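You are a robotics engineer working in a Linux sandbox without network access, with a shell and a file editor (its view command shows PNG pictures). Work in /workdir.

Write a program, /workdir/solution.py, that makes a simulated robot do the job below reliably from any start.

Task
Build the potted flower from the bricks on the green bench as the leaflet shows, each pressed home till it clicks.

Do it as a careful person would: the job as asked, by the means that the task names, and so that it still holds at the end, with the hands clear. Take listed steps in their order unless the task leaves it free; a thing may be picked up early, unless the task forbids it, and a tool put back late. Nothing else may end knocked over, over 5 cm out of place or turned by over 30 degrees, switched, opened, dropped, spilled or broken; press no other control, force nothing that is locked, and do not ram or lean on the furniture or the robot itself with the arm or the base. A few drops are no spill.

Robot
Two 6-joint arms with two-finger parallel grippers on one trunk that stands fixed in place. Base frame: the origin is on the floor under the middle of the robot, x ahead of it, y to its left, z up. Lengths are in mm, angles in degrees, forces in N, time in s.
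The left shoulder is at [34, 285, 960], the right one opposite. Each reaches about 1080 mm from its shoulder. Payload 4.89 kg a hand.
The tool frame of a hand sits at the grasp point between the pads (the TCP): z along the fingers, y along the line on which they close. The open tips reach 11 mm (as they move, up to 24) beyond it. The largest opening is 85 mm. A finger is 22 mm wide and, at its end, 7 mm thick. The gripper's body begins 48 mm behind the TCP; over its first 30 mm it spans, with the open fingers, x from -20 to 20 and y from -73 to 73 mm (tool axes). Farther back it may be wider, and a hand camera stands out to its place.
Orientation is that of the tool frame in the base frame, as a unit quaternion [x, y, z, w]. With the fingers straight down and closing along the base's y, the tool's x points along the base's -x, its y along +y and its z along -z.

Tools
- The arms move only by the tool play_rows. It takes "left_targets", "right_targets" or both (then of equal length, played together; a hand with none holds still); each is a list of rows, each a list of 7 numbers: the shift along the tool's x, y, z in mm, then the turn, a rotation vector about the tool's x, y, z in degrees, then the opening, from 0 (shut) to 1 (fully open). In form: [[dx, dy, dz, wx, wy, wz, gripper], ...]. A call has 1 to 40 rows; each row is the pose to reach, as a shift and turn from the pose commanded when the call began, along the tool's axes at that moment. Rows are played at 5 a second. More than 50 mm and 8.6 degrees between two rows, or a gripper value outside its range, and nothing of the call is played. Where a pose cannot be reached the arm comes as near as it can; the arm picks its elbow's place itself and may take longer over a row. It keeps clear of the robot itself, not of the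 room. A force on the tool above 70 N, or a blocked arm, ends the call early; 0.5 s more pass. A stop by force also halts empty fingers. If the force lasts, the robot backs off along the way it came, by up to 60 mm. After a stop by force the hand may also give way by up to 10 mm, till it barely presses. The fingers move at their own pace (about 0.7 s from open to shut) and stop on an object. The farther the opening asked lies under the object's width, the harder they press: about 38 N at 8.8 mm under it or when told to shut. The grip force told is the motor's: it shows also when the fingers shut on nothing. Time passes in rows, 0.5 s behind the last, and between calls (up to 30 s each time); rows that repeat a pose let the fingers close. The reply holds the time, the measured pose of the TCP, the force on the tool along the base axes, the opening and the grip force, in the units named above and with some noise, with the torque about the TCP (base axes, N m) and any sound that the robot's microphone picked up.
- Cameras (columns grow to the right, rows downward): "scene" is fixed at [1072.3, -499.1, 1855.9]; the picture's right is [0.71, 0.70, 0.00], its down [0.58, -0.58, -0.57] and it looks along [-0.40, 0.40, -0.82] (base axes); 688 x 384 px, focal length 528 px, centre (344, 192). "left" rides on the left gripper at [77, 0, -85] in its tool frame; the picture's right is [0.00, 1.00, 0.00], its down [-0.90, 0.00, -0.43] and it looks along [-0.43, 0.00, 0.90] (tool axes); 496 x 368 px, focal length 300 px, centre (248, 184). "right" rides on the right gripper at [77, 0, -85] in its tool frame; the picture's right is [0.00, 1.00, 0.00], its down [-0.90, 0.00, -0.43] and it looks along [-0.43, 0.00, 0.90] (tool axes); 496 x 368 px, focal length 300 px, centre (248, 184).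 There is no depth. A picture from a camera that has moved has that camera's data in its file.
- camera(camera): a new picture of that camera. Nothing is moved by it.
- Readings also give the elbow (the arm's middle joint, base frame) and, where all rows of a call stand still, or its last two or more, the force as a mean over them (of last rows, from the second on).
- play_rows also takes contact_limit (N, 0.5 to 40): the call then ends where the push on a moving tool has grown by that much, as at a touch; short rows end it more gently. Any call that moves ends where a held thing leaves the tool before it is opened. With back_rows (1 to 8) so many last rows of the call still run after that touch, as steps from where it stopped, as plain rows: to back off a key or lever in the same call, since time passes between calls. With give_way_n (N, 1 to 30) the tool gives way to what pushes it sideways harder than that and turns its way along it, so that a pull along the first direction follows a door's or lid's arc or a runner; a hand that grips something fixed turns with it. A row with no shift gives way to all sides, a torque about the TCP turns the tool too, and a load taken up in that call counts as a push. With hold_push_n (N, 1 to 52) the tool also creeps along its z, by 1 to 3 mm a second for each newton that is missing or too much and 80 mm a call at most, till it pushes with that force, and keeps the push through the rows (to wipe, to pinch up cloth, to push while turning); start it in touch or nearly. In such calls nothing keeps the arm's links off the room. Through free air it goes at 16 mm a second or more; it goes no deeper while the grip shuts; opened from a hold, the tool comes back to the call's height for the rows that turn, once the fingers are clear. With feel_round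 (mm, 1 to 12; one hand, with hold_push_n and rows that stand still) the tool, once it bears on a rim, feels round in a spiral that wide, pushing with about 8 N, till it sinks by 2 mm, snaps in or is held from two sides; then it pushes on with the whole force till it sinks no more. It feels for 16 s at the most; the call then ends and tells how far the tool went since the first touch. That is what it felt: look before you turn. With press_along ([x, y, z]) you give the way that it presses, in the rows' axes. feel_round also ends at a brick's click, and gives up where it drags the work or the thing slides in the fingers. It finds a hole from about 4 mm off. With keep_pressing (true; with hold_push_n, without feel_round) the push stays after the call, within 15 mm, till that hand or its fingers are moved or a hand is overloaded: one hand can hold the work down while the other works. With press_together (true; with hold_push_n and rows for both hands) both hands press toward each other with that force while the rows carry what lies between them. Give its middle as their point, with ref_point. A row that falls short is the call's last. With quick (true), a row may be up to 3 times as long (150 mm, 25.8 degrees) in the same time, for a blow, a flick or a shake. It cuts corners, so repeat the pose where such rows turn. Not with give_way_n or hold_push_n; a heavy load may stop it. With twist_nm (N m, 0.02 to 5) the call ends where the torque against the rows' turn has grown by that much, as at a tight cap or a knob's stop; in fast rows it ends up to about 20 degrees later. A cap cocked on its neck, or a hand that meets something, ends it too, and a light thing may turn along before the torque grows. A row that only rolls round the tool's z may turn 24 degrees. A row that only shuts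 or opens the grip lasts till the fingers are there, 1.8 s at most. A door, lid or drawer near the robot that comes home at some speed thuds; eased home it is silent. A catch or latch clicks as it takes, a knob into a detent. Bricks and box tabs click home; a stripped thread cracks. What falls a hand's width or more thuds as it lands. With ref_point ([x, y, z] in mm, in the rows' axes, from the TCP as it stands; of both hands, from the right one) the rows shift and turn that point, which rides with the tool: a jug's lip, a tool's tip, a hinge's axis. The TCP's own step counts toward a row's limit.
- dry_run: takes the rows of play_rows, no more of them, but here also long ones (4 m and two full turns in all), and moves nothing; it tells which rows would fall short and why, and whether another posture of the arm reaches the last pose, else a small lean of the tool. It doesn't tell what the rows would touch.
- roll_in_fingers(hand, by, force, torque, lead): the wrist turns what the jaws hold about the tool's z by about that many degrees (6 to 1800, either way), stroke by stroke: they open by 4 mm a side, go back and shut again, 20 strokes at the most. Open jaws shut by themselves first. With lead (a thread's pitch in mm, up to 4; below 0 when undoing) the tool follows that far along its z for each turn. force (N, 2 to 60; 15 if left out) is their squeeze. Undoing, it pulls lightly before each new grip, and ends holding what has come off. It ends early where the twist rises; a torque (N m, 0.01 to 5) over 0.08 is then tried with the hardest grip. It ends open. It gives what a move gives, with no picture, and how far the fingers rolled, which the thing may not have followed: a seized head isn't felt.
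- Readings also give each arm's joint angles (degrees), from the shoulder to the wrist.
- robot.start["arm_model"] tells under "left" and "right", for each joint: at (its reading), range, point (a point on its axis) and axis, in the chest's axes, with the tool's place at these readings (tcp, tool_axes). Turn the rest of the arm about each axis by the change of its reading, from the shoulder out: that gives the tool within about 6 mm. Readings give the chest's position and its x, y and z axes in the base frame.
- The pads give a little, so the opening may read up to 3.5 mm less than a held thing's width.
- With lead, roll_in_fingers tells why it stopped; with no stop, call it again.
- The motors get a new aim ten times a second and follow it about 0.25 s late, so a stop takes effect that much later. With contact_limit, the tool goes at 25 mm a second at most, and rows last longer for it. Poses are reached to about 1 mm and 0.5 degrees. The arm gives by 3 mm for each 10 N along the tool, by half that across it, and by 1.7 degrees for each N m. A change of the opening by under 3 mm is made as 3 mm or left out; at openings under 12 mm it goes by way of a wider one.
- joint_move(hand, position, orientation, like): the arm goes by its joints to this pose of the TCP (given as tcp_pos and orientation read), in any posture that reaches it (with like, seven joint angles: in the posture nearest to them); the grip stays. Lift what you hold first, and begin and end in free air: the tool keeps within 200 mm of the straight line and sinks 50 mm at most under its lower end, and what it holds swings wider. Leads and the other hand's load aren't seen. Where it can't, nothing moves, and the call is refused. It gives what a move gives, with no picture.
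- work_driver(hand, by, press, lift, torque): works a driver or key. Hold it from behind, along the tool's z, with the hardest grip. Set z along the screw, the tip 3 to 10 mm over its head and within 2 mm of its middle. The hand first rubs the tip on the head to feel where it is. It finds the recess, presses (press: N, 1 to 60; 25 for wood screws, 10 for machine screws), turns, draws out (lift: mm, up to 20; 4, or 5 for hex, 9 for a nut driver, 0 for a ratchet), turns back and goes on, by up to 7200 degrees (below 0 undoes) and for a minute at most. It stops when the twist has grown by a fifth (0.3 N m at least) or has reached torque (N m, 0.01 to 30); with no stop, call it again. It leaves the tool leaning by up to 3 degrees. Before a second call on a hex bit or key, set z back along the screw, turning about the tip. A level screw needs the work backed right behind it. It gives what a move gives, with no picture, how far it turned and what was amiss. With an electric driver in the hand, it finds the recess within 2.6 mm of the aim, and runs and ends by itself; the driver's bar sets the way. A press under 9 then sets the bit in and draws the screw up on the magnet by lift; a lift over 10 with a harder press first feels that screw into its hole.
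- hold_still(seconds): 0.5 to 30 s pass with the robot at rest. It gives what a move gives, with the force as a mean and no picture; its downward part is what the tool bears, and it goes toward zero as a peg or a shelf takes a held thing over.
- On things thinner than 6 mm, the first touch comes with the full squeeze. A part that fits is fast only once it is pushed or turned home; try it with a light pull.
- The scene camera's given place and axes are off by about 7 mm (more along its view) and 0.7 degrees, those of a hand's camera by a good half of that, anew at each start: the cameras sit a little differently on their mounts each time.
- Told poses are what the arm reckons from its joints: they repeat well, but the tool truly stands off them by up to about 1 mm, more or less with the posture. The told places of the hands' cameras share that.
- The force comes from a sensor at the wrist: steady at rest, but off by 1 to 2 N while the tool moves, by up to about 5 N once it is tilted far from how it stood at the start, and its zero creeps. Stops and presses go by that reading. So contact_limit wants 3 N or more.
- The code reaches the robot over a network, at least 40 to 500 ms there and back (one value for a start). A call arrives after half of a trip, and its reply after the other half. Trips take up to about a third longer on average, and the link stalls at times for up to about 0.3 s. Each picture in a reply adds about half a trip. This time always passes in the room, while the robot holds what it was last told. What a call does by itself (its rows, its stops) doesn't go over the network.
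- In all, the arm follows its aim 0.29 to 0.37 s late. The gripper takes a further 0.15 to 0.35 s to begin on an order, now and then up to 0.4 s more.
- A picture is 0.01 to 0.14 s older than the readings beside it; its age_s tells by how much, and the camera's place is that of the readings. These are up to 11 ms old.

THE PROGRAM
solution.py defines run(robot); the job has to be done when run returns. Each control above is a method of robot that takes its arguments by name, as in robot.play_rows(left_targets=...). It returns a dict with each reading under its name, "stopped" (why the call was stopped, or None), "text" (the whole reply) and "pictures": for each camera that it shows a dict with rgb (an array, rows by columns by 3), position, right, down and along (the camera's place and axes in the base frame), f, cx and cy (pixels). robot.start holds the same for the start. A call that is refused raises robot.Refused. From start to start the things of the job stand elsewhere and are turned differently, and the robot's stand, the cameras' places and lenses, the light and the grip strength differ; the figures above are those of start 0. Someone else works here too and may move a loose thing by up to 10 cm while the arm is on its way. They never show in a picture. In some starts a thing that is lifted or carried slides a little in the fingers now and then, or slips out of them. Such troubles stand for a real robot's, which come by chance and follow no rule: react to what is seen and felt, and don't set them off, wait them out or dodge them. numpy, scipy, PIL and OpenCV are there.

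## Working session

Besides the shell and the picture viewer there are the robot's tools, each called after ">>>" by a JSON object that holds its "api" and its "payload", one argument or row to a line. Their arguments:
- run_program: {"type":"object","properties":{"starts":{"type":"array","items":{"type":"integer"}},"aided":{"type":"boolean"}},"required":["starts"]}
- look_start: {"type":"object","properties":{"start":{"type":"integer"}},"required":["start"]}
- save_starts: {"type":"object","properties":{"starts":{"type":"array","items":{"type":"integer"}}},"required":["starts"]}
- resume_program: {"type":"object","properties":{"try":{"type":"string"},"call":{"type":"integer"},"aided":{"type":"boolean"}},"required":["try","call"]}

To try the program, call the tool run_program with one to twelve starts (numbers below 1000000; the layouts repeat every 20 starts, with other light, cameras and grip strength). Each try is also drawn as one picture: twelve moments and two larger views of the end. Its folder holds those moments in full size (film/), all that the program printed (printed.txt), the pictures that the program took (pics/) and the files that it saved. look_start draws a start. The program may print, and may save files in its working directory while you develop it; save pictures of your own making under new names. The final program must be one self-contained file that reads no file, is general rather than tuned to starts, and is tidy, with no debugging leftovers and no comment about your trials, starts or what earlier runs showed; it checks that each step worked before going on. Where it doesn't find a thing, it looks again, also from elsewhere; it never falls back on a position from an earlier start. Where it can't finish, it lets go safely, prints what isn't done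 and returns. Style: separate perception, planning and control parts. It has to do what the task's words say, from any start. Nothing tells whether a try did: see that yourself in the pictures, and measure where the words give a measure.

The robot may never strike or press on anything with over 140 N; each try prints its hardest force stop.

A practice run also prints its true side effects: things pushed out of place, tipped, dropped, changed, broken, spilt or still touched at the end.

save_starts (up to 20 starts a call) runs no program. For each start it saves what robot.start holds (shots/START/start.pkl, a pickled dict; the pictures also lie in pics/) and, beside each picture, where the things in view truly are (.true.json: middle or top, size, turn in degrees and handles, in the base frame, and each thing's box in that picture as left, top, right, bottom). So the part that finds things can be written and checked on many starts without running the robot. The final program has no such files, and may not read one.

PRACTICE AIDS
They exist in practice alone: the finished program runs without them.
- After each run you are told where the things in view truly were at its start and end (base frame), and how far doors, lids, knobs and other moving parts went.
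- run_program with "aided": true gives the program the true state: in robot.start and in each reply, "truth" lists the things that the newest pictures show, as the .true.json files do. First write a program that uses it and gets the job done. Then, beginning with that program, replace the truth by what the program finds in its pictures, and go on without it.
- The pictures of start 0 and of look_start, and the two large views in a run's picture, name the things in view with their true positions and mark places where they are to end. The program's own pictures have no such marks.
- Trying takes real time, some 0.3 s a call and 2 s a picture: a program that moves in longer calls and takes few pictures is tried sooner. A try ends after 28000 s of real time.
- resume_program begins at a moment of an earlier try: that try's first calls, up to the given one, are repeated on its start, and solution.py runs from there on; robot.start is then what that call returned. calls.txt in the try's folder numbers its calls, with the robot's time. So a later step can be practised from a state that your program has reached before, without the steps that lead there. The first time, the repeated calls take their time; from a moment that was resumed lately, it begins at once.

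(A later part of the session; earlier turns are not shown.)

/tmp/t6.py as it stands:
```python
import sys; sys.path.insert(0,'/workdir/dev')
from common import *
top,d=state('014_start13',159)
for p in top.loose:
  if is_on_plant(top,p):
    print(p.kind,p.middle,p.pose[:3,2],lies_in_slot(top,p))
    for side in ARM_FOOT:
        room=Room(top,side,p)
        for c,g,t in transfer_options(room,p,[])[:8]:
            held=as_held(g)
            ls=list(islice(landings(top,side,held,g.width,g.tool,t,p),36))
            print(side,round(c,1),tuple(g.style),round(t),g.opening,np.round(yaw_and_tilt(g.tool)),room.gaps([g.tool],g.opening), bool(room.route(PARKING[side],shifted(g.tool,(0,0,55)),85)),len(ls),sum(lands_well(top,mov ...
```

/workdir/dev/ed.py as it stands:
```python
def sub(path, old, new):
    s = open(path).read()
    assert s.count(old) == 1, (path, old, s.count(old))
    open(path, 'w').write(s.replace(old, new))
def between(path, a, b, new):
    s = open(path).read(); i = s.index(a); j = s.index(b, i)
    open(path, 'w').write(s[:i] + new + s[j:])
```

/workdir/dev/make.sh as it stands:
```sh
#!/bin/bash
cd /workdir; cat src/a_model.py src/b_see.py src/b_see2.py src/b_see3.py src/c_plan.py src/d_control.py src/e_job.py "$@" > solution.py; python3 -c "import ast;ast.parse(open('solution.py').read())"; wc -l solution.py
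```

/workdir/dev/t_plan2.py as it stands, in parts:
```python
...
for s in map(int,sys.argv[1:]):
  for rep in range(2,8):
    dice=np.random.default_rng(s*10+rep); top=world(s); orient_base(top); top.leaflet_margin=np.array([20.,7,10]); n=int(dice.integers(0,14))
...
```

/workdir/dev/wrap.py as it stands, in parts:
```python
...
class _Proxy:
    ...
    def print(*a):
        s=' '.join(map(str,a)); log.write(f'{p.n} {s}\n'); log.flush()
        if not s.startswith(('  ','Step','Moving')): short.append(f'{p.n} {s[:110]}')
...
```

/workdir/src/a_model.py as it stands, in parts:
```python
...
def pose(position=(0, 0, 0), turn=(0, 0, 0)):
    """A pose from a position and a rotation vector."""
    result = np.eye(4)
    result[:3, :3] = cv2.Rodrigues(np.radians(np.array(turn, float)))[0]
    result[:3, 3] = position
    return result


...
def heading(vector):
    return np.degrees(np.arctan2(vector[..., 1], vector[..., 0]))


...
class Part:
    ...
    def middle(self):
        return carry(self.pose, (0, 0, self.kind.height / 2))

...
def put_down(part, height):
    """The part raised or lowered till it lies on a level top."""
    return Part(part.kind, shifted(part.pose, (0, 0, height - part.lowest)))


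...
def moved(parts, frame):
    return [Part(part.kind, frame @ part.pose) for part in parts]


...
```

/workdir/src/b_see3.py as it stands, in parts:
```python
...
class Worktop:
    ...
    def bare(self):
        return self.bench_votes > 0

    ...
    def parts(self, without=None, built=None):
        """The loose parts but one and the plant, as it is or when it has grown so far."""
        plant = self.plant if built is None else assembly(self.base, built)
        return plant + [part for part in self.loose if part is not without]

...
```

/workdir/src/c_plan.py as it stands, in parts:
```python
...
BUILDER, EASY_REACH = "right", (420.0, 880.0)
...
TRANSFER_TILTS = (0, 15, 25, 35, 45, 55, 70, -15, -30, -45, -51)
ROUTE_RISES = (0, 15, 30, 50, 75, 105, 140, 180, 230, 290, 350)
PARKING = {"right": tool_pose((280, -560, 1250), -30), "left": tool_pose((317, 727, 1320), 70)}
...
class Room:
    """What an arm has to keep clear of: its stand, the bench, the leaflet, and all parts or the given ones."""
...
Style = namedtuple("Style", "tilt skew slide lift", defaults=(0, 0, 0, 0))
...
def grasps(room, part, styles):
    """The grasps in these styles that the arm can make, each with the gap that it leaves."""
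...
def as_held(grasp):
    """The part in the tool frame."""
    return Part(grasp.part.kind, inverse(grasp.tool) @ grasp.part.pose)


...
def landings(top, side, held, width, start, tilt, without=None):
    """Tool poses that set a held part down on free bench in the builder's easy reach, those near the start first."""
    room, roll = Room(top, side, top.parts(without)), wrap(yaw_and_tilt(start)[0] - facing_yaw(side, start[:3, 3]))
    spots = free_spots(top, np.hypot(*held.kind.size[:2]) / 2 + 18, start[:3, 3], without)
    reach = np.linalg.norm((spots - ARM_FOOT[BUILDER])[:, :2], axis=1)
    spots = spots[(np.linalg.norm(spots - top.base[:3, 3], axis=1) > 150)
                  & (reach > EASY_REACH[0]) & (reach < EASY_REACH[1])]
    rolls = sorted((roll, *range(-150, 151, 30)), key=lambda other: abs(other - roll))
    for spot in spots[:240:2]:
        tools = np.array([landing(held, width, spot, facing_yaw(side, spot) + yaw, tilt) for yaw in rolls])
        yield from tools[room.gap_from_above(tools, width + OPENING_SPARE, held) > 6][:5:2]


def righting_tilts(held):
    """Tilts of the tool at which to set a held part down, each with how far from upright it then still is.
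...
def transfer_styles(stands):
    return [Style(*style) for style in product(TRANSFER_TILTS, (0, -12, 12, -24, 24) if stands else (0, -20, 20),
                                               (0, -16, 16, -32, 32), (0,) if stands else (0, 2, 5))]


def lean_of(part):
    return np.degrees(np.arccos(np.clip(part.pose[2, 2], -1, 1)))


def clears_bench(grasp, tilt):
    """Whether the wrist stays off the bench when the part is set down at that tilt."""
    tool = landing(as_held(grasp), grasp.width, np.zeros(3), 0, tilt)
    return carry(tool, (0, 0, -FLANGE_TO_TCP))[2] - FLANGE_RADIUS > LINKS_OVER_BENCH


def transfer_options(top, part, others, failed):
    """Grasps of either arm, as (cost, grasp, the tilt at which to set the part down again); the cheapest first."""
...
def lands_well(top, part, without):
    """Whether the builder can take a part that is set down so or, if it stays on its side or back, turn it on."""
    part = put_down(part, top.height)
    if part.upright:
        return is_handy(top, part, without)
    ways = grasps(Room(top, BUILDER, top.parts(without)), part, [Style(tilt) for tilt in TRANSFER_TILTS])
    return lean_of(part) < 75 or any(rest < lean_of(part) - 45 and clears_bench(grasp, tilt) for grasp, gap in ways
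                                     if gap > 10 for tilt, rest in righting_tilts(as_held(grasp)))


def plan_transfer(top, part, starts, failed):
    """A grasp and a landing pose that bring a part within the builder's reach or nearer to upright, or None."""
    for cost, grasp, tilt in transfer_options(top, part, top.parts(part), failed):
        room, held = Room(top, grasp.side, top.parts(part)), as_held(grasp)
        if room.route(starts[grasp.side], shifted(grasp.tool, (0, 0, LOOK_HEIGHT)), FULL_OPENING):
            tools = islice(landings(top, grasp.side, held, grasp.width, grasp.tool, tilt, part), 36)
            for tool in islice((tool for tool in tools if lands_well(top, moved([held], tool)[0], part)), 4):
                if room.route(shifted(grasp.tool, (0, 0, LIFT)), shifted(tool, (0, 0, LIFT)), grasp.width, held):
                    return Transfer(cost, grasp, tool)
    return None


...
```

```bash
cd /workdir && export OMP_NUM_THREADS=1; python3 - <<'E'
import sys; sys.path.insert(0,'dev')
from ed import sub,between
sub('src/c_plan.py','    for spot in spots[:240:2]:','    for spot in spots[[rank for rank in LANDING_RANKS if rank < len(spots)]]:')
sub('src/c_plan.py','ROUTE_RISES =','LANDING_RANKS = [round(1.3 * index + 0.02 * index ** 3) for index in range(40)]\nROUTE_RISES =')
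sub('src/c_plan.py','tools = islice(landings(top, grasp.side, held, grasp.width, grasp.tool, tilt, part), 36)','tools = landings(top, grasp.side, held, grasp.width, grasp.tool, tilt, part)')
print([round(1.3 * index + 0.02 * index ** 3) for index in range(40)])
E
(timeout 570 python3 dev/t_plan2.py 0 > /tmp/a.txt 2>&1 &) ; timeout 560 python3 dev/t_plan2.py 15 > /tmp/b.txt 2>&1; sleep 15; cat /tmp/a.txt /tmp/b.txt | sed 's/ brick//; s/  */ /g';  (timeout 500 python3 dev/t_plan.py $(seq 0 9) > /tmp/a.txt 2>&1 &) ; timeout 500 python3 dev/t_plan.py $(seq 10 19) > /tmp/b.txt 2>&1; sleep 10;  cat /tmp/a.txt /tmp/b.txt | sed 's/([^)]*)//g; s/  */ /g' | cut -c1-330
```

```text
[0, 1, 3, 4, 6, 9, 12, 16, 21, 26, 33, 41, 50, 61, 73, 87, 103, 120, 140, 162, 186, 213, 242, 273, 308, 345, 385, 429, 475, 525, 579, 636, 697, 762, 830, 903, 980, 1061, 1147, 1237]
0 0 red 2x2 [525. -99.] (90, 0, 0) base [598. -29.] n11: [ 3.0r -> [ 495. -150.] 0] OK
0 1 red 2x2 [210. 42.] (90, 0, 0) base [598. -29.] n11: [ 17.4r -> [390. -45.] 90] [ 3.0r -> [390. -30.] 0] OK
0 1 yellow 2x2 [352. -30.] (180, 0, 0) base [598. -29.] n10: [ 7.5r -> [375. -45.] 90] [ 3.0r -> [375. -30.] 0] OK
0 2 red 2x4 [399. -66.] (180, 0, 0) base [598. -29.] n9: [ 7.5r -> [405. -60.] 90] [yellow 2x2 brick 0.0r -> [525. 105.] 0] [ 3.0r -> [285. -15.] 0] OK
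0 1 green 2x2 [408. -50.] (180, 0, 0) base [598. -29.] n6: [ 7.5r -> [420. -45.] 90] [ 3.0r -> [420. -45.] 0] OK
0 1 red 2x4 [ 530. -178.] (180, 0, 0) base [598. -29.] n13: [ 7.5r -> [ 525. -165.] 90] [ 3.0r -> [ 495. -150.] 0] OK
15 1 red 2x4 [ 594. -144.] (90, 0, 0) base [604. -36.] n9: [ 12.5r -> [ 675. -180.] 90] [ 4.0r -> [ 675. -180.] 0] OK
15 1 red 2x4 [671. 62.] (180, 0, 0) base [604. -36.] n9: [ 8.6r -> [750. 30.] 90] [ 3.0r -> [765. 15.] 0] OK
15 17 black 2x4 plate [544. -9.] (180, 0, 0) base [604. -36.] n4: [red 2x2 0.0r -> [660. 105.] 0] NONE
 19.0 right (-30, 0, 0, 0) -30 route True landings 36 0
 19.1 right (0, 0, 0, 0) 0 route True landings 36 0
 19.1 right (0, 0, 0, 0) 0 route True landings 36 0
 19.1 right (25, 0, 0, 0) 25 route True landings 36 0
 19.3 right (15, 0, 0, 0) 15 route True landings 36 0
15 1 orange 2x4 [388. -92.] (90, 0, 0) base [604. -36.] n1: [orange 2x4 brick 0.8r -> [ 450. -195.] 0] [ 11.0r -> [435. 90.] 20] OK
15 0 red 2x4 [ 618. -203.] (90, 0, 0) base [604. -36.] n13: [ 3.0r -> [ 630. -195.] 0] OK
15 2 orange 2x4 [507. -58.] (90, 0, 0) base [604. -36.] n0: [orange 2x4 brick 0.0r -> [360. 105.] 0] [green 2x2 brick 0.0r -> [450. 120.] 0] [ 6.7r -> [690. 90.] 0] OK
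0 1 [orange 2x4 [248. 155.] 3.9r -> [270. 15.]] 12132-111112221
1 4 [white 2x [696. -54.] 0.0r -> [765. -45.]] [black 2x4 [855. 61.] 1.0r -> [810. 30.]] [green 2x6 [341. 132.] 1.0r -> [360. 120.]] [red 2x2 [874. 206.] 2.0r -> [840. -30.]] [red 2x4 [782. 256.] 2.2r -> [600. 150.]] [red 2x4 [949. 231.] 5.2l -> [600. 255.]] 132323131122221
2 5 [black 2x4 [779. 217.] 1.0r -> [495. 165.]] [red 2x4 [888. 68.] 1.0r -> [840. -15.]] [orange 2x4 [786. 39.] 0.0r -> [780. 60.]] [white 2x [908. 128.] 1.7r -> [480. 45.]] [red 2x4 [1050. -38.] 3.0r -> [405. 45.]] [orange 2x4 [953. 219.] 5.0l -> [465. 300.]] [green 2x2 [974. 134.] 5.0r -> [720. -45.]] 132633111122211
3 2 [orange 2x4 [370. 157.] 1.0r -> [375. 135.]] [black 2x4 [883. 68.] 1.0r -> [795. 60.]] [green 2x2 [235. -2.] 1.0r -> [270. -0.]] [red 2x2 [241. -92.] 1.0r -> [255. 60.]] 132633111112421
4 1 [red 2x2 [ 269. -109.] 1.0r -> [ 345. -105.]] [white 2x [880. 127.] 1.7r -> [810. -45.]] [red 2x2 [771. 186.] 6.0r -> [690. 105.]] 131323111112211
5 1 [green 2x2 [951. -99.] 1.0r -> [780. -15.]] [red 2x4 [918. 125.] 2.2r -> [720. 150.]] [white 2x [1003. 63.] 3.0r -> [780. 60.]] 131323121112221
6 1 [orange 2x4 [909. 5.] 1.0r -> [ 885. -120.]] [green 2x2 [923. 83.] 2.0r -> [810. 30.]] [red 2x4 [1019. -177.] 2.2r -> [ 840. -195.]] 132334113101214
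7 2 [red 2x4 [ 959. -115.] 1.0r -> [ 885. -120.]] [red 2x2 [917. 90.] 1.7r -> [810. 30.]] [NONE green 2x6 plate [533. 147. 743.]] 1323231None1111221
8 1 [red 2x4 [933. -30.] 1.0r -> [855. -60.]] 131-24111112211
9 1 [orange 2x4 [341. 200.] 1.7r -> [450. 195.]] [red 2x4 [887. 160.] 2.0r -> [690. 180.]] 122323151112221
10 2 [white 2x [842. 148.] 1.0r -> [765. 105.]] [red 2x4 [1001. -129.] 1.7r -> [825. 0.]] [green 2x2 [1006. 4.] 3.0r -> [795. -75.]] [orange 2x4 [913. 170.] 6.0r -> [ 555. -120.]] 132333121112221
11 1 131323113112223
12 2 [black 2x4 [574. 167.] 0.0r -> [615. 150.]] [black 2x4 [866. 62.] 1.0r -> [810. 30.]] [orange 2x4 [889. 171.] 2.3r -> [855. -45.]] 032223111001201
13 2 [orange 2x4 [836. 85.] 1.0r -> [765. 105.]] [red 2x4 [940. 32.] 1.7r -> [525. -15.]] [black 2x4 [1030. -165.] 2.0r -> [ 435. -180.]] [red 2x4 [975. 120.] 5.0r -> [465. 60.]] 042334121111110
14 1 [orange 2x4 [882. 76.] 1.0r -> [810. 30.]] 131323111212221
15 1 [red 2x4 [ 968. -130.] 1.0r -> [ 840. -105.]] [red 2x4 [890. -15.] 1.0r -> [840. -15.]] 132333111212221
16 2 [orange 2x4 [938. -84.] 1.0r -> [855. -60.]] [white 2x [849. 110.] 1.0r -> [795. 60.]] [green 2x6 [323. 218.] 1.9r -> [465. 75.]] 032234011102511
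17 1 [red 2x4 [743. -52.] 0.0r -> [750. 0.]] [red 2x2 [ 936. -127.] 1.0r -> [ 885. -135.]] 131323121112221
18 1 [black 2x4 [903. -25.] 1.0r -> [855. -45.]] [orange 2x4 [995. -62.] 2.0r -> [ 840. -165.]] 121323111112211
19 3 [red 2x4 [880. 48.] 1.0r -> [765. -30.]] [white 2x [833. 153.] 1.0r -> [600. 270.]] [green 2x6 [396. 188.] 1.2r -> [420. 180.]] [orange 2x4 [927. 319.] 8.0l -> [525. 255.]] 121323131112321
```

```bash
cd /workdir && export OMP_NUM_THREADS=1; grep -v '^[0-9]*    [tfec]' runs/015_start7/log.txt | cut -c1-150 | grep -B2 -A3 2x6 | head -20; sed 's/for rep in range(2,8):/for rep in [4]:/' dev/t_plan2.py > /tmp/t6.py; cat >> /tmp/t6.py <<'E'
    cost,g,tilt=transfer_options(top,me,top.parts(me),[])[0]; held=as_held(g)
    for tool in list(landings(top, g.side, held, g.width, g.tool, tilt, me))[::6]:
        part=put_down(moved([held],tool)[0],740)
        ways = grasps(Room(top, BUILDER, top.parts(me)), part, [Style(tilt) for tilt in TRANSFER_TILTS])
        print(part.middle.round(),round(lean_of(part)),round(heading(part.pose[:3,0])),[(gr.style.tilt,round(gap),rest) for gr,gap in ways for t,rest in righting_tilts(as_held(gr)) if rest<100 and clears_bench(gr,t)])
    print(top.cluttered.sum(),top.bare.sum())
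E
python3 /tmp/t6.py 15 | cut -c1-200
```

```text
233 Step 4: the black 2x4 plate is pressed home.
253 Step 5: the green 2x2 brick is pressed home.
273 Step 6: the green 2x6 plate is pressed home.
297 Step 7: the green 2x2 brick is pressed home.
317 Step 8: the red 2x4 brick is pressed home.
337 Step 9: the yellow 2x2 brick is pressed home.Traceback (most recent call last):
  File "/tmp/t6.py", line 1, in <module>
    exec(open('/workdir/dev/t_plan.py').read().split("if __name__")[0])
    ~~~~^^^^^^^^^^^^^^^^^^^^^^^^^^^^^^^^^^^^^^^^^^^^^^^^^^^^^^^^^^^^^^^
  File "<string>", line 1, in <module>
  File "<string>", line 4, in <module>
ModuleNotFoundError: No module named 'mont'
```

```bash
cd /workdir && export OMP_NUM_THREADS=1; PYTHONPATH=dev python3 /tmp/t6.py 15 | cut -c1-200
```

```text
Traceback (most recent call last):
  File "/tmp/t6.py", line 1, in <module>
    exec(open('/workdir/dev/t_plan.py').read().split("if __name__")[0])
    ~~~~^^^^^^^^^^^^^^^^^^^^^^^^^^^^^^^^^^^^^^^^^^^^^^^^^^^^^^^^^^^^^^^
  File "<string>", line 1, in <module>
  File "<string>", line 3, in <module>
  File "/workdir/src/a_model.py", line 14, in <module>
    import cv2
ModuleNotFoundError: No module named 'cv2'
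```

```bash
cd /workdir && export OMP_NUM_THREADS=1; cp /tmp/t6.py dev/t6.py; python3 dev/t6.py 15 | cut -c1-200
```

```text
15 18 black 2x4 plate [544.  -9.] (180, 0, 0) base [604. -36.] n4: [red 2x2 brick 0.0r -> [660. 105.] 0] NONE
     19.0 right (-30, 0, 0, 0) -30 route True landings 36 0
     19.1 right (0, 0, 0, 0) 0 route True landings 36 0
     19.1 right (0, 0, 0, 0) 0 route True landings 36 0
     19.1 right (25, 0, 0, 0) 25 route True landings 36 0
     19.3 right (15, 0, 0, 0) 15 route True landings 36 0
[ 465. -120.  747.] 180 67 []
[ 435. -120.  747.] 180 69 []
[ 420. -120.  747.] 180 71 []
[ 435. -150.  747.] 180 67 []
[ 450. -180.  747.] 180 62 []
[ 375. -135.  747.] 180 12 []
[ 675. -180.  747.] 180 81 []
[795.   0. 747.] 180 61 []
[840. -90. 747.] 180 83 []
[ 825. -180.  747.] 180 77 []
140 1693
```

```bash
cd /workdir && export OMP_NUM_THREADS=1; python3 - <<'E'
import sys; sys.path.insert(0,'dev')
from ed import sub,between
sub('src/c_plan.py','''    ways = grasps(Room(top, BUILDER, top.parts(without)), part, [Style(tilt) for tilt in TRANSFER_TILTS])
    return lean_of(part) < 75 or any(''','''    if lean_of(part) < 75:
        return True
    styles = [style for style in transfer_styles(False) if not style.skew and not style.lift]
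    ways = grasps(Room(top, BUILDER, top.parts(without)), part, styles)
    return any(''')
sub('src/c_plan.py','''for grasp, gap in ways
                                     if gap > 10 for tilt''','''for grasp, gap in ways
               if gap > 10 for tilt''')
E
python3 dev/t6.py 15 | head -1| cut -c1-200; sed -n '/^def transfer_styles/,/^def make_way/p' src/c_plan.py; dev/make.sh dev/wrap.py dev/x_drop.py
```

```text
15 2 black 2x4 plate [544.  -9.] (180, 0, 0) base [604. -36.] n4: [ 19.1r -> [450. -75.] 180] [ 9.1r -> [ 435. -105.] 68] OK
def transfer_styles(stands):
    return [Style(*style) for style in product(TRANSFER_TILTS, (0, -12, 12, -24, 24) if stands else (0, -20, 20),
                                               (0, -16, 16, -32, 32), (0,) if stands else (0, 2, 5))]


def lean_of(part):
    return np.degrees(np.arccos(np.clip(part.pose[2, 2], -1, 1)))


def clears_bench(grasp, tilt):
    """Whether the wrist stays off the bench when the part is set down at that tilt."""
    tool = landing(as_held(grasp), grasp.width, np.zeros(3), 0, tilt)
    return carry(tool, (0, 0, -FLANGE_TO_TCP))[2] - FLANGE_RADIUS > LINKS_OVER_BENCH


def transfer_options(top, part, others, failed):
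    """Grasps of either arm, as (cost, grasp, the tilt at which to set the part down again); the cheapest first."""
    styles, lean, groups = transfer_styles(part.stands_on(top.height)), lean_of(part), defaultdict(list)
    is_raised = part.lowest > top.height + 2
    for side in ARM_FOOT:
        for grasp, gap in grasps(Room(top, side, others), part, styles):
            for tilt, rest in righting_tilts(as_held(grasp)):
                if (rest < lean + 10 or is_raised) and clears_bench(grasp, tilt):
                    cost = grasp_cost(grasp, gap) + abs(tilt) / 30 + rest / 20 + discredit(grasp, failed)
                    groups[side, rest].append((cost + 8 * (rest > max(0, lean - 45) and not is_raised), grasp, tilt))
    return sorted((way for ways in groups.values() for way in nsmallest(6, ways, itemgetter(0))), key=itemgetter(0))


def grasp_cost(grasp, gap):
    tilt, skew, slide, lift = np.abs(grasp.style)
    return (tilt / 30 + skew / 6 + slide / 8 + lift / 2 + max(0, 10 - gap) / 2 + 5 * abs(as_held(grasp).pose[1, 2])
            + 4 * (grasp.side != BUILDER))


def lands_well(top, part, without):
    """Whether the builder can take a part that is set down so or, if it stays on its side or back, turn it on."""
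    part = put_down(part, top.height)
    if part.upright:
        return is_handy(top, part, without)
    if lean_of(part) < 75:
        return True
    styles = [style for style in transfer_styles(False) if not style.skew and not style.lift]
    ways = grasps(Room(top, BUILDER, top.parts(without)), part, styles)
    return any(rest < lean_of(part) - 45 and clears_bench(grasp, tilt) for grasp, gap in ways
               if gap > 10 for tilt, rest in righting_tilts(as_held(grasp)))


def plan_transfer(top, part, starts, failed):
    """A grasp and a landing pose that bring a part within the builder's reach or nearer to upright, or None."""
    for cost, grasp, tilt in transfer_options(top, part, top.parts(part), failed):
        room, held = Room(top, grasp.side, top.parts(part)), as_held(grasp)
        if room.route(starts[grasp.side], shifted(grasp.tool, (0, 0, LOOK_HEIGHT)), FULL_OPENING):
            tools = landings(top, grasp.side, held, grasp.width, grasp.tool, tilt, part)
            for tool in islice((tool for tool in tools if lands_well(top, moved([held], tool)[0], part)), 4):
                if room.route(shifted(grasp.tool, (0, 0, LIFT)), shifted(tool, (0, 0, LIFT)), grasp.width, held):
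                    return Transfer(cost, grasp, tool)
    return None


def make_way(top, part, cost, failed):
2488 solution.py
Traceback (most recent call last):
  File "/workdir/dev/t6.py", line 33, in <module>
    print(part.middle.round(),round(lean_of(part)),round(heading(part.pose[:3,0])),[(gr.style.tilt,round(gap),rest) for gr,gap in ways for t,rest in righting_tilts(as_held(gr)) if rest<100 and clears_bench(gr,t)])
    ~~~~~^^^^^^^^^^^^^^^^^^^^^^^^^^^^^^^^^^^^^^^^^^^^^^^^^^^^^^^^^^^^^^^^^^^^^^^^^^^^^^^^^^^^^^^^^^^^^^^^^^^^^^^^^^^^^^^^^^^^^^^^^^^^^^^^^^^^^^^^^^^^^^^^^^^^^^^^^^^^^^^^^^^^^^^^^^^^^^^^^^^^^^^^^^^^^^^^^^^^^^^^^^^^
BrokenPipeError: [Errno 32] Broken pipe
```

>>> {"api": "run_program", "payload": {
  "starts": [22,23,26,29,24,27],
  "aided": true
}}

```text
start 22: the program ran to its end; ended at 1852 s after 739 calls; force stops 0; side effects: none; picture: runs/021_start22/film.png
truly, at the start (base frame, mm): blue base plate middle [627.0, 77.0, 745.0], turned -82.0 degrees; orange two-by-four brick middle [953.0, 219.0, 752.0], turned 71.0 degrees; orange two-by-four brick middle [421.0, -34.0, 752.0], turned -176.0 degrees; orange two-by-four brick middle [786.0, 39.0, 752.0], turned -49.0 degrees; orange two-by-four brick middle [779.0, -55.0, 752.0], turned -38.0 degrees; black two-by-four building plate middle [779.0, 217.0, 745.0], turned 73.0 degrees; black two-by-four building plate middle [588.0, 205.0, 745.0], turned -114.0 degrees; green two-by-two brick middle [519.0, 242.0, 752.0], turned -75.0 degrees; green two-by-six building plate middle [537.0, -12.0, 745.0], turned -93.0 degrees; green two-by-two brick middle [974.0, 134.0, 752.0], turned 12.0 degrees; red two-by-four brick middle [888.0, 68.0, 752.0], turned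 166.0 degrees; yellow two-by-two brick middle [742.0, 129.0, 752.0], turned 111.0 degrees; red two-by-two brick middle [440.0, 112.0, 752.0], turned -73.0 degrees; red two-by-two brick middle [702.0, 212.0, 752.0], turned -30.0 degrees; red two-by-four brick middle [1050.0, -38.0, 752.0], turned -159.0 degrees; white two-by-two building tile middle [908.0, 128.0, 743.0], turned -86.0 degrees
truly, at the end (base frame, mm): blue base plate middle [630.0, 77.0, 745.0], turned -82.0 degrees; orange two-by-four brick middle [614.0, 75.0, 777.0], turned 98.0 degrees; orange two-by-four brick middle [632.0, 61.0, 758.0], turned -172.0 degrees; orange two-by-four brick middle [646.0, 79.0, 777.0], turned 98.0 degrees; orange two-by-four brick middle [628.0, 93.0, 758.0], turned 8.0 degrees; black two-by-four building plate middle [632.0, 61.0, 790.0], turned 8.0 degrees; green two-by-two brick middle [631.0, 77.0, 829.0], turned -82.0 degrees; green two-by-six building plate middle [631.0, 77.0, 816.0], turned -172.0 degrees; green two-by-two brick middle [630.0, 77.0, 803.0], turned 8.0 degrees; red two-by-four brick middle [631.0, 77.0, 886.0], turned -172.0 degrees; yellow two-by-two brick middle [631.0, 77.0, 867.0], turned 98.0 degrees; red two-by-two brick middle [663.0, 81.0, 867.0], turned -82.0 degrees; red two-by-two brick middle [599.0, 73.0, 867.0], turned -82.0 degrees; red two-by-four brick middle [631.0, 77.0, 848.0], turned -172.0 degrees; white two-by-two building tile middle [631.0, 77.0, 897.0], turned -172.0 degrees
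590 Trouble: DROPPED yellow 2x2 brick slot 10 back 55.
591 The yellow 2x2 brick has slipped out of the fingers.
714 Trouble: the white 2x2 tile is not as it was.
738 The potted flower is built.
11 notes, 739 calls, 148 pics, cpu 170s, real 2828s, rss 208MB

start 23: the program ran to its end; ended at 1234 s after 576 calls; force stops 0; side effects: none; picture: runs/021_start23/film.png
truly, at the start (base frame, mm): blue base plate middle [472.0, -33.0, 745.0], turned -87.0 degrees; orange two-by-four brick middle [370.0, 157.0, 752.0], turned -15.0 degrees; orange two-by-four brick middle [440.0, -151.0, 752.0], turned -158.0 degrees; orange two-by-four brick middle [812.0, -124.0, 752.0], turned 142.0 degrees; orange two-by-four brick middle [328.0, -100.0, 752.0], turned -87.0 degrees; black two-by-four building plate middle [883.0, 68.0, 745.0], turned -154.0 degrees; black two-by-four building plate middle [684.0, -84.0, 745.0], turned -167.0 degrees; green two-by-two brick middle [235.0, -2.0, 752.0], turned -89.0 degrees; green two-by-six building plate middle [361.0, 27.0, 745.0], turned 62.0 degrees; green two-by-two brick middle [549.0, 88.0, 752.0], turned 29.0 degrees; red two-by-four brick middle [583.0, -106.0, 752.0], turned 72.0 degrees; yellow two-by-two brick middle [648.0, 108.0, 752.0], turned 17.0 degrees; red two-by-two brick middle [241.0, -92.0, 752.0], turned -53.0 degrees; red two-by-two brick middle [487.0, 108.0, 752.0], turned 138.0 degrees; red two-by-four brick middle [788.0, -33.0, 752.0], turned -88.0 degrees; white two-by-two building tile middle [625.0, -17.0, 743.0], turned 136.0 degrees
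truly, at the end (base frame, mm): blue base plate middle [472.0, -33.0, 745.0], turned -88.0 degrees; orange two-by-four brick middle [488.0, -32.0, 777.0], turned -88.0 degrees; orange two-by-four brick middle [472.0, -49.0, 758.0], turned -178.0 degrees; orange two-by-four brick middle [471.0, -17.0, 758.0], turned -178.0 degrees; orange two-by-four brick middle [456.0, -33.0, 777.0], turned -88.0 degrees; black two-by-four building plate middle [471.0, -17.0, 790.0], turned -178.0 degrees; black two-by-four building plate middle [472.0, -49.0, 790.0], turned -178.0 degrees; green two-by-two brick middle [472.0, -33.0, 803.0], turned -88.0 degrees; green two-by-six building plate middle [472.0, -33.0, 816.0], turned 2.0 degrees; green two-by-two brick middle [472.0, -33.0, 829.0], turned 2.0 degrees; red two-by-four brick middle [472.0, -33.0, 848.0], turned 2.0 degrees; yellow two-by-two brick middle [472.0, -33.0, 867.0], turned 2.0 degrees; red two-by-two brick middle [440.0, -34.0, 867.0], turned -178.0 degrees; red two-by-two brick middle [504.0, -32.0, 867.0], turned 92.0 degrees; red two-by-four brick middle [472.0, -33.0, 886.0], turned -178.0 degrees; white two-by-two building tile middle [473.0, -33.0, 897.0], turned 92.0 degrees
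433 Trouble: DROPPED red 2x2 brick slot 11 back 20.
434 The red 2x2 brick has slipped out of the fingers.
446 Trouble: the white 2x2 tile is not as it was.
575 The potted flower is built.
10 notes, 576 calls, 117 pics, cpu 124s, real 1954s, rss 210MB

start 26: the program ran to its end; ended at 3538 s after 1495 calls; force stops 0; side effects: none; picture: runs/021_start26/film.png
truly, at the start (base frame, mm): blue base plate middle [711.0, -86.0, 745.0], turned -171.0 degrees; orange two-by-four brick middle [909.0, 5.0, 752.0], turned -101.0 degrees; orange two-by-four brick middle [741.0, -216.0, 752.0], turned 170.0 degrees; orange two-by-four brick middle [554.0, -105.0, 752.0], turned -18.0 degrees; orange two-by-four brick middle [401.0, -93.0, 752.0], turned 154.0 degrees; black two-by-four building plate middle [532.0, -189.0, 745.0], turned 151.0 degrees; black two-by-four building plate middle [717.0, 40.0, 745.0], turned 80.0 degrees; green two-by-two brick middle [519.0, -14.0, 752.0], turned -5.0 degrees; green two-by-six building plate middle [668.0, 112.0, 745.0], turned -7.0 degrees; green two-by-two brick middle [923.0, 83.0, 752.0], turned -147.0 degrees; red two-by-four brick middle [1019.0, -177.0, 752.0], turned -95.0 degrees; yellow two-by-two brick middle [501.0, 87.0, 752.0], turned 130.0 degrees; red two-by-two brick middle [589.0, -36.0, 752.0], turned 95.0 degrees; red two-by-two brick middle [791.0, 74.0, 752.0], turned 13.0 degrees; red two-by-four brick middle [637.0, 43.0, 752.0], turned -18.0 degrees; white two-by-two building tile middle [810.0, -80.0, 743.0], turned 87.0 degrees
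truly, at the end (base frame, mm): blue base plate middle [693.0, -87.0, 745.0], turned -171.0 degrees; orange two-by-four brick middle [709.0, -85.0, 777.0], turned -81.0 degrees; orange two-by-four brick middle [695.0, -103.0, 758.0], turned -171.0 degrees; orange two-by-four brick middle [690.0, -71.0, 758.0], turned -171.0 degrees; black two-by-four building plate middle [695.0, -103.0, 790.0], turned -171.0 degrees; black two-by-four building plate middle [690.0, -71.0, 790.0], turned -171.0 degrees; green two-by-two brick middle [693.0, -87.0, 803.0], turned -81.0 degrees; green two-by-six building plate middle [693.0, -87.0, 816.0], turned 9.0 degrees; green two-by-two brick middle [694.0, -87.0, 829.0], turned -81.0 degrees; red two-by-four brick middle [870.0, -31.0, 769.0], turned 41.0 degrees; yellow two-by-two brick middle [881.0, -21.0, 781.0], turned 131.0 degrees; red two-by-two brick middle [866.0, -34.0, 806.0], turned 41.0 degrees; red two-by-two brick middle [896.0, -7.0, 757.0], turned -139.0 degrees; red two-by-four brick middle [892.0, -11.0, 794.0], turned -139.0 degrees; white two-by-two building tile middle [570.0, -1.0, 743.0], turned -111.0 degrees
1323 Trouble: the plant cannot be made out.
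1394 Trouble: the white 2x2 tile did not meet the studs.
1486 Trouble: the plant cannot be made out.
1494 Not finished: the white 2x2 tile of step 11 could not be set in. Still to be set in: white 2x2 tile (step 11).
25 notes, 1495 calls, 513 pics, cpu 881s, real 6348s, rss 210MB

start 29: the program ran to its end; ended at 1642 s after 786 calls; force stops 0; side effects: brick flower on the floor; picture: runs/021_start29/film.png
truly, at the start (base frame, mm): blue base plate middle [484.0, -6.0, 745.0], turned 92.0 degrees; orange two-by-four brick middle [771.0, 136.0, 752.0], turned 179.0 degrees; orange two-by-four brick middle [341.0, 200.0, 752.0], turned -31.0 degrees; orange two-by-four brick middle [767.0, 41.0, 752.0], turned 89.0 degrees; orange two-by-four brick middle [371.0, -22.0, 752.0], turned 167.0 degrees; black two-by-four building plate middle [677.0, 94.0, 745.0], turned -61.0 degrees; black two-by-four building plate middle [692.0, 4.0, 745.0], turned -14.0 degrees; green two-by-two brick middle [456.0, 105.0, 752.0], turned -121.0 degrees; green two-by-six building plate middle [357.0, 122.0, 745.0], turned -7.0 degrees; green two-by-two brick middle [788.0, -104.0, 752.0], turned 144.0 degrees; red two-by-four brick middle [864.0, -39.0, 752.0], turned -147.0 degrees; yellow two-by-two brick middle [660.0, -75.0, 752.0], turned -96.0 degrees; red two-by-two brick middle [292.0, -1.0, 752.0], turned -56.0 degrees; red two-by-two brick middle [539.0, 106.0, 752.0], turned 121.0 degrees; red two-by-four brick middle [887.0, 160.0, 752.0], turned -52.0 degrees; white two-by-two building tile middle [597.0, -107.0, 743.0], turned 74.0 degrees
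truly, at the end (base frame, mm): blue base plate middle [485.0, -2.0, 745.0], turned 93.0 degrees; orange two-by-four brick middle [486.0, -18.0, 758.0], turned -177.0 degrees; orange two-by-four brick middle [484.0, 14.0, 758.0], turned 3.0 degrees; orange two-by-four brick middle [469.0, -2.0, 777.0], turned 93.0 degrees; orange two-by-four brick middle [501.0, -1.0, 777.0], turned 93.0 degrees; black two-by-four building plate middle [486.0, -17.0, 790.0], turned 3.0 degrees; black two-by-four building plate middle [484.0, 14.0, 790.0], turned 3.0 degrees; green two-by-two brick middle [485.0, -1.0, 803.0], turned -87.0 degrees; green two-by-six building plate middle [485.0, -1.0, 816.0], turned 3.0 degrees; red two-by-four brick middle [864.0, -39.0, 752.0], turned -147.0 degrees; red two-by-two brick middle [292.0, -1.0, 752.0], turned -56.0 degrees; red two-by-two brick middle [539.0, 106.0, 752.0], turned 121.0 degrees; red two-by-four brick middle [690.0, 179.0, 752.0], turned -43.0 degrees
718 Trouble: no green 2x2 brick can be taken.
751 Trouble: no green 2x2 brick can be taken.
784 Trouble: no green 2x2 brick can be taken.
785 Not finished: the green 2x2 brick of step 7 could not be set in. Still to be set in: green 2x2 brick (step 7),
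20 notes, 786 calls, 263 pics, cpu 280s, real 2488s, rss 209MB

start 24: the program ran to its end; ended at 2357 s after 845 calls; force stops 1, the hardest at 97 N; side effects: brick flower on the floor; picture: runs/021_start24/film.png
truly, at the start (base frame, mm): blue base plate middle [501.0, 75.0, 745.0], turned 172.0 degrees; orange two-by-four brick middle [534.0, -38.0, 752.0], turned 165.0 degrees; orange two-by-four brick middle [615.0, -143.0, 752.0], turned -5.0 degrees; orange two-by-four brick middle [333.0, -45.0, 752.0], turned -147.0 degrees; black two-by-four building plate middle [760.0, 84.0, 745.0], turned 151.0 degrees; black two-by-four building plate middle [628.0, 56.0, 745.0], turned 63.0 degrees; green two-by-two brick middle [636.0, -25.0, 752.0], turned 166.0 degrees; green two-by-six building plate middle [376.0, 61.0, 745.0], turned 62.0 degrees; green two-by-two brick middle [435.0, -29.0, 752.0], turned -151.0 degrees; red two-by-four brick middle [742.0, -16.0, 752.0], turned -123.0 degrees; yellow two-by-two brick middle [525.0, -145.0, 752.0], turned 55.0 degrees; red two-by-two brick middle [771.0, 186.0, 752.0], turned -109.0 degrees; red two-by-four brick middle [872.0, -1.0, 752.0], turned -9.0 degrees; white two-by-two building tile middle [880.0, 127.0, 743.0], turned -79.0 degrees; brick leaflet middle [485.0, 291.0, 873.0], turned -6.0 degrees
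truly, at the end (base frame, mm): blue base plate middle [503.0, 76.0, 745.0], turned 170.0 degrees; orange two-by-four brick middle [391.0, -345.0, 12.0], turned -14.0 degrees; orange two-by-four brick middle [488.0, 79.0, 758.0], turned 80.0 degrees; orange two-by-four brick middle [501.0, 60.0, 777.0], turned -10.0 degrees; orange two-by-four brick middle [519.0, 73.0, 758.0], turned -100.0 degrees; black two-by-four building plate middle [760.0, 84.0, 745.0], turned 151.0 degrees; black two-by-four building plate middle [628.0, 56.0, 745.0], turned 63.0 degrees; green two-by-two brick middle [636.0, -25.0, 752.0], turned 166.0 degrees; green two-by-six building plate middle [376.0, 61.0, 745.0], turned 62.0 degrees; green two-by-two brick middle [540.0, -76.0, 752.0], turned -157.0 degrees; red two-by-four brick middle [742.0, -16.0, 752.0], turned -123.0 degrees; yellow two-by-two brick middle [525.0, -145.0, 752.0], turned 55.0 degrees; red two-by-two brick middle [450.0, -150.0, 752.0], turned -11.0 degrees; red two-by-two brick middle [704.0, 42.0, 752.0], turned -147.0 degrees; red two-by-four brick middle [872.0, -1.0, 752.0], turned -9.0 degrees; white two-by-two building tile middle [690.0, 119.0, 743.0], turned -76.0 degrees
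772 Trouble: no orange 2x4 brick can be taken.
806 Trouble: no orange 2x4 brick can be taken.
841 Trouble: no orange 2x4 brick can be taken.
843 Not finished: the orange 2x4 brick of step 3 could not be set in. Still to be set in: orange 2x4 brick (step 3
28 notes, 845 calls, 299 pics, cpu 293s, real 3184s, rss 209MB

start 27: the program ran to its end; ended at 1296 s after 625 calls; force stops 0; side effects: none; picture: runs/021_start27/film.png
truly, at the start (base frame, mm): blue base plate middle [584.0, -98.0, 745.0], turned -89.0 degrees; orange two-by-four brick middle [668.0, 64.0, 752.0], turned 85.0 degrees; orange two-by-four brick middle [416.0, -63.0, 752.0], turned 170.0 degrees; orange two-by-four brick middle [698.0, -84.0, 752.0], turned -150.0 degrees; orange two-by-four brick middle [334.0, 28.0, 752.0], turned 117.0 degrees; black two-by-four building plate middle [481.0, 13.0, 745.0], turned -87.0 degrees; black two-by-four building plate middle [396.0, -142.0, 745.0], turned 131.0 degrees; green two-by-two brick middle [420.0, -6.0, 752.0], turned 160.0 degrees; green two-by-six building plate middle [533.0, 148.0, 745.0], turned -171.0 degrees; green two-by-two brick middle [492.0, -163.0, 752.0], turned -141.0 degrees; red two-by-four brick middle [959.0, -115.0, 752.0], turned 12.0 degrees; yellow two-by-two brick middle [296.0, 109.0, 752.0], turned 136.0 degrees; red two-by-two brick middle [402.0, 99.0, 752.0], turned -27.0 degrees; red two-by-two brick middle [917.0, 91.0, 752.0], turned 69.0 degrees; red two-by-four brick middle [779.0, -61.0, 752.0], turned 87.0 degrees; white two-by-two building tile middle [608.0, 22.0, 743.0], turned 38.0 degrees
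truly, at the end (base frame, mm): blue base plate middle [587.0, -100.0, 745.0], turned -89.0 degrees; orange two-by-four brick middle [571.0, -101.0, 777.0], turned 91.0 degrees; orange two-by-four brick middle [603.0, -100.0, 777.0], turned 91.0 degrees; orange two-by-four brick middle [587.0, -116.0, 758.0], turned -178.0 degrees; orange two-by-four brick middle [586.0, -84.0, 758.0], turned -179.0 degrees; black two-by-four building plate middle [586.0, -84.0, 790.0], turned -179.0 degrees; black two-by-four building plate middle [587.0, -116.0, 790.0], turned -179.0 degrees; green two-by-two brick middle [587.0, -100.0, 803.0], turned 92.0 degrees; green two-by-six building plate middle [587.0, -100.0, 816.0], turned -178.0 degrees; green two-by-two brick middle [587.0, -100.0, 829.0], turned -88.0 degrees; red two-by-four brick middle [587.0, -100.0, 848.0], turned 2.0 degrees; yellow two-by-two brick middle [587.0, -100.0, 867.0], turned 92.0 degrees; red two-by-two brick middle [555.0, -101.0, 867.0], turned -88.0 degrees; red two-by-two brick middle [619.0, -99.0, 867.0], turned 2.0 degrees; red two-by-four brick middle [587.0, -100.0, 886.0], turned 2.0 degrees; white two-by-two building tile middle [588.0, -100.0, 897.0], turned 2.0 degrees
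523 The yellow 2x2 brick has slipped out of the fingers.
578 Trouble: the right arm was stopped in row 7 (right hand): the held thing left the tool.
579 The red 2x4 brick has slipped out of the fingers.
624 The potted flower is built.
13 notes, 625 calls, 102 pics, cpu 119s, real 1961s, rss 207MB
```

```bash
cd /workdir; for r in 021_start26 021_start29 021_start24; do echo == $r; grep -v '^[0-9]*    [tfecb]' runs/$r/log.txt | cut -c1-150 | awk '!/Step/' | head -48; done; python3 dev/audit.py 021
```

```text
== 021_start26
0    drops [0, 4, 8, 12]
31 Moving the orange 2x4 brick to where it is easier to take.
31    1.0 right (15, 0, 0, 0) [909.   5. 749.] [-0. -0.  1.] [ 883. -125.  769.] [-108.   15.]
44 Moving the green 2x2 brick to where it is easier to take.
44    2.0 right (-30, 0, 0, 0) [923.  83. 749.] [-0. -0.  1.] [805.  21. 766.] [ 61. -30.]
62 Moving the red 2x4 brick to where it is easier to take.
62    2.1 right (-30, 0, 0, 0) [1019. -177.  749.] [-0. -0.  1.] [ 833. -180.  762.] [ -3. -30.]
84 Trouble: DROPPED orange 2x4 brick slot 0 back 0.
85 The orange 2x4 brick has slipped out of the fingers.
85    [ 714. -101.  806.]
189 Trouble: DROPPED black 2x4 plate slot 4 back 8.
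190 The black 2x4 plate has slipped out of the fingers.
190    [ 705. -104.  830.]
199 Moving the black 2x4 plate to where it is easier to take.
199    3.4 right (0, 0, 0, 0) [ 705. -106.  791.] [-0. -0.  1.] [ 585. -180.  758.] [-85.  -0.]
207    stick [0.91 0.91 0.4 ]
209    stick [0.91 0.92 0.31]
237    slid -6.2 [-6.3]
345 Trouble: DROPPED green 2x2 brick slot 8 back 35.
346 The green 2x2 brick has slipped out of the fingers.
346    [734. -59. 866.]
440 Trouble: DROPPED red 2x2 brick slot 12 back 20.
441 The red 2x2 brick has slipped out of the fingers.
441    [745. -79. 936.]
455 Trouble: the red 2x2 brick is not as it was.
457 Moving the red 2x2 brick to where it is easier to take.
457    9.6 right (-45, 0, 0, 0) [821. -81. 753.] [-0. -0. -1.] [666.  66. 770.] [-214.   45.]
459 Trouble: the red 2x2 brick is not as it was.
547 Trouble: the white 2x2 tile met something above its slot.
552    stick [0.67 0.68 0.37]
554    stick [0.69 0.67 0.3 ]
603 Trouble: the plant cannot be made out.
644 Trouble: the white 2x2 tile did not meet the studs.
649    stick [0.6  0.64 0.35]
651    stick [0.64 0.64 0.31]
699 Trouble: the plant cannot be made out.
782 Trouble: the plant cannot be made out.
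815 Trouble: the white 2x2 tile did not meet the studs.
820    stick [0.66 0.63 0.39]
822    stick [0.65 0.68 0.3 ]
896 Trouble: the plant cannot be made out.
919 Trouble: the white 2x2 tile did not meet the studs.
924    stick [0.65 0.65 0.38]
926    stick [0.65 0.67 0.3 ]
1045 Trouble: the plant cannot be made out.
1158 Trouble: the plant cannot be made out.
1270 Trouble: the plant cannot be made out.
1323 Trouble: the plant cannot be made out.
== 021_start29
0    drops [0, 7, 8, 11]
38 Moving the orange 2x4 brick to where it is easier to take.
38    1.7 right (25, 0, 0, 0) [341. 200. 749.] [-0. -0.  1.] [442. 175. 767.] [-39.  25.]
53 Moving the red 2x4 brick to where it is easier to take.
53    2.0 right (-30, 0, 0, 0) [886. 160. 749.] [0. 0. 1.] [685. 175. 762.] [ 47. -30.]
77 Trouble: DROPPED orange 2x4 brick slot 0 back 8.
78 The orange 2x4 brick has slipped out of the fingers.
78    [492. -18. 806.]
81 Moving the orange 2x4 brick to where it is easier to take.
81    0.2 right (0, 0, 0, 0) [492. -19. 759.] [-0.01  0.03  1.  ] [345. -90. 764.] [-261.   -2.]
90    stick [0.87 0.91 0.32]
92    stick [0.91 0.86 0.23]
265    stick [0.86 0.78 0.35]
267    stick [0.85 0.81 0.34]
292 Trouble: DROPPED green 2x6 plate slot 7 back 8.
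293 The green 2x6 plate has slipped out of the fingers.
293    [479.   4. 861.]
302 Moving the green 2x6 plate to where it is easier to take.
302    5.9 right (0, -20, 0, 0) [479.   3. 817.] [-0.    0.01  1.  ] [415. 127. 785.] [ 57. -30.]
312    stick [0.75 0.75 0.36]
314    stick [0.75 0.75 0.27]
353 Trouble: DROPPED green 2x2 brick slot 8 back 35.
354 The green 2x2 brick has slipped out of the fingers.
354    [519. -14. 868.]
387 Trouble: no green 2x2 brick can be taken.
419 Trouble: no green 2x2 brick can be taken.
453 Trouble: no green 2x2 brick can be taken.
485 Trouble: no green 2x2 brick can be taken.
518 Trouble: no green 2x2 brick can be taken.
550 Trouble: no green 2x2 brick can be taken.
583 Trouble: no green 2x2 brick can be taken.
617 Trouble: no green 2x2 brick can be taken.
651 Trouble: no green 2x2 brick can be taken.
685 Trouble: no green 2x2 brick can be taken.
718 Trouble: no green 2x2 brick can be taken.
751 Trouble: no green 2x2 brick can be taken.
784 Trouble: no green 2x2 brick can be taken.
785 Not finished: the green 2x2 brick of step 7 could not be set in. Still to be set in: green 2x2 brick (step 7), red 2x4 brick (step 8), yellow 2x2 
== 021_start24
0    drops [1, 11, 12, 14]
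31 Moving the red 2x2 brick to where it is easier to take.
31    1.0 right (15, 0, 0, 0) [ 268. -109.  749.] [-0.  0.  1.] [ 350. -105.  769.] [ 2. 15.]
43 Moving the white 2x2 tile to where it is easier to take.
43    1.7 right (25, 0, 0, 0) [880. 128. 743.] [-0.  0.  1.] [682. 118. 766.] [-166.   25.]
58 Moving the red 2x2 brick to where it is easier to take.
58    4.0 right (-30, 12, 0, 0) [770. 187. 749.] [-0. -0.  1.] [697.  39. 767.] [ 36. -30.]
104 Trouble: DROPPED orange 2x4 brick slot 1 back 35.
105 The orange 2x4 brick has slipped out of the fingers.
105    [499.  46. 810.]
108 Moving the orange 2x4 brick to where it is easier to take.
108    7.5 right (45, 0, 0, 0) [440.  20. 754.] [ 0.  0. -1.] [485. -96. 766.] [-232.  -45.]
110 Trouble: the orange 2x4 brick is not as it was.
122 Moving the orange 2x4 brick to where it is easier to take.
122    10.1 right (55, 0, 0, 0) [440.  21. 754.] [ 0.05  0.05 -1.  ] [ 461. -103.  768.] [-22. -31.]
127 Trouble: the fingers did not reach the bench beside the orange 2x4 brick.
152 Trouble: the right arm was stopped in row 14 (right hand): the force on the tool passed its limit at 97 N (the readings are from after the stop).
157 Moving the orange 2x4 brick to where it is easier to take.
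157    11.2 right (-30, 20, 0, 0) [440.  21. 754.] [ 0.05  0.04 -1.  ] [496. -83. 774.] [-82.  57.]
160 Trouble: the orange 2x4 brick is not as it was.
171 Moving the orange 2x4 brick to where it is easier to take.
171    11.3 right (45, 0, 0, 0) [440.  21. 755.] [ 0.06  0.07 -1.  ] [ 447. -101.  767.] [-51. -40.]
173 Trouble: the orange 2x4 brick is not as it was.
185 Moving the orange 2x4 brick to where it is easier to take.
185    11.8 right (45, -20, 0, 0) [440.  21. 754.] [ 0.05  0.05 -1.  ] [ 444. -103.  777.] [-21. -41.]
187 Trouble: the orange 2x4 brick is not as it was.
199 Moving the orange 2x4 brick to where it is easier to take.
199    12.4 right (45, 20, 0, 0) [440.  21. 754.] [ 0.05  0.05 -1.  ] [ 432. -112.  776.] [ 70. -49.]
201 Trouble: the orange 2x4 brick is not as it was.
212 Moving the orange 2x4 brick to where it is easier to take.
212    12.6 right (35, -20, 0, 0) [440.  21. 754.] [ 0.06  0.07 -1.  ] [ 448. -111.  775.] [ 69. -50.]
214 Trouble: the orange 2x4 brick is not as it was.
240 Moving the red 2x2 brick to where it is easier to take.
240    0.0 right (0, 0, 0, 0) [ 344. -105.  749.] [0. 0. 1.] [ 450. -150.  770.] [-101.    0.]
254 Moving the green 2x2 brick to where it is easier to take.
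254    0.0 right (0, 0, 0, 0) [432. -31. 749.] [ 0. -0.  1.] [540. -75. 770.] [23. -0.]
266 Moving the orange 2x4 brick to where it is easier to take.
266    8.1 right (-45, 0, 0, 0) [441.  22. 754.] [ 0.  0. -1.] [ 435. -218.  766.] [87. 45.]
275    stick [0.39 0.28 0.37]
276 Prying the orange 2x4 brick off the plant.
281    stick [0.   0.66 0.  ]
283    stick [0.73 0.83 0.35]
370    stick [0.94 0.94 0.35]
372    stick [0.94 0.93 0.25]
372 Trouble: the orange 2x4 brick has slid in the fingers.
377    stick [0.94 0.94 0.33]
379    stick [0.94 0.94 0.21]
466 Trouble: no orange 2x4 brick can be taken.
021_start22 lat -6 -7 -6 -6 -7 -8 -5 -5 -2 -2 -4 -3 -2 -2 -2 -2 1 -3 -2 tilt 0000000000100000 [(588, 'thud')] noclick 4 tips 1 slid 0 moves 16  
021_start23 lat -5 -3 -2 -4 -6 -2 -2 -3 -2 -2 -2 -2 -2 1 -4 -2 tilt 0000000000000000 [(431, 'thud')] noclick 0 tips 2 slid 0 moves 10  
021_start24 lat -8 -5 -1 -2 -2 tilt 0000 [(287, 'thud')] noclick 2 tips 6 slid 0 moves 19  
021_start26 lat -3 -5 -4 -4 -5 -1 -3 -5 -4 -4 -4 0 -3 -3 0 0 -1 0 -2 tilt 0000000111 [(438, 'thud'), (510, 'pop'), (554, 'thud')] noclick 0 tips 6 slid 1 moves 5  
021_start27 lat -5 -3 -5 -5 -4 -4 -1 -4 -5 -5 0 -5 -4 -5 -6 0 -4 -2 -2 -2 -4 -2 -1 -1 -2 -3 tilt 0000000000100100 [(577, 'thud')] noclick 1 tips 11 slid 4 moves 9  
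021_start29 lat -6 -6 -5 -3 -6 -4 -2 -2 -4 -2 tilt 000000000 [(351, 'thud, thud')] noclick 2 tips 0 slid 0 moves 4  
```

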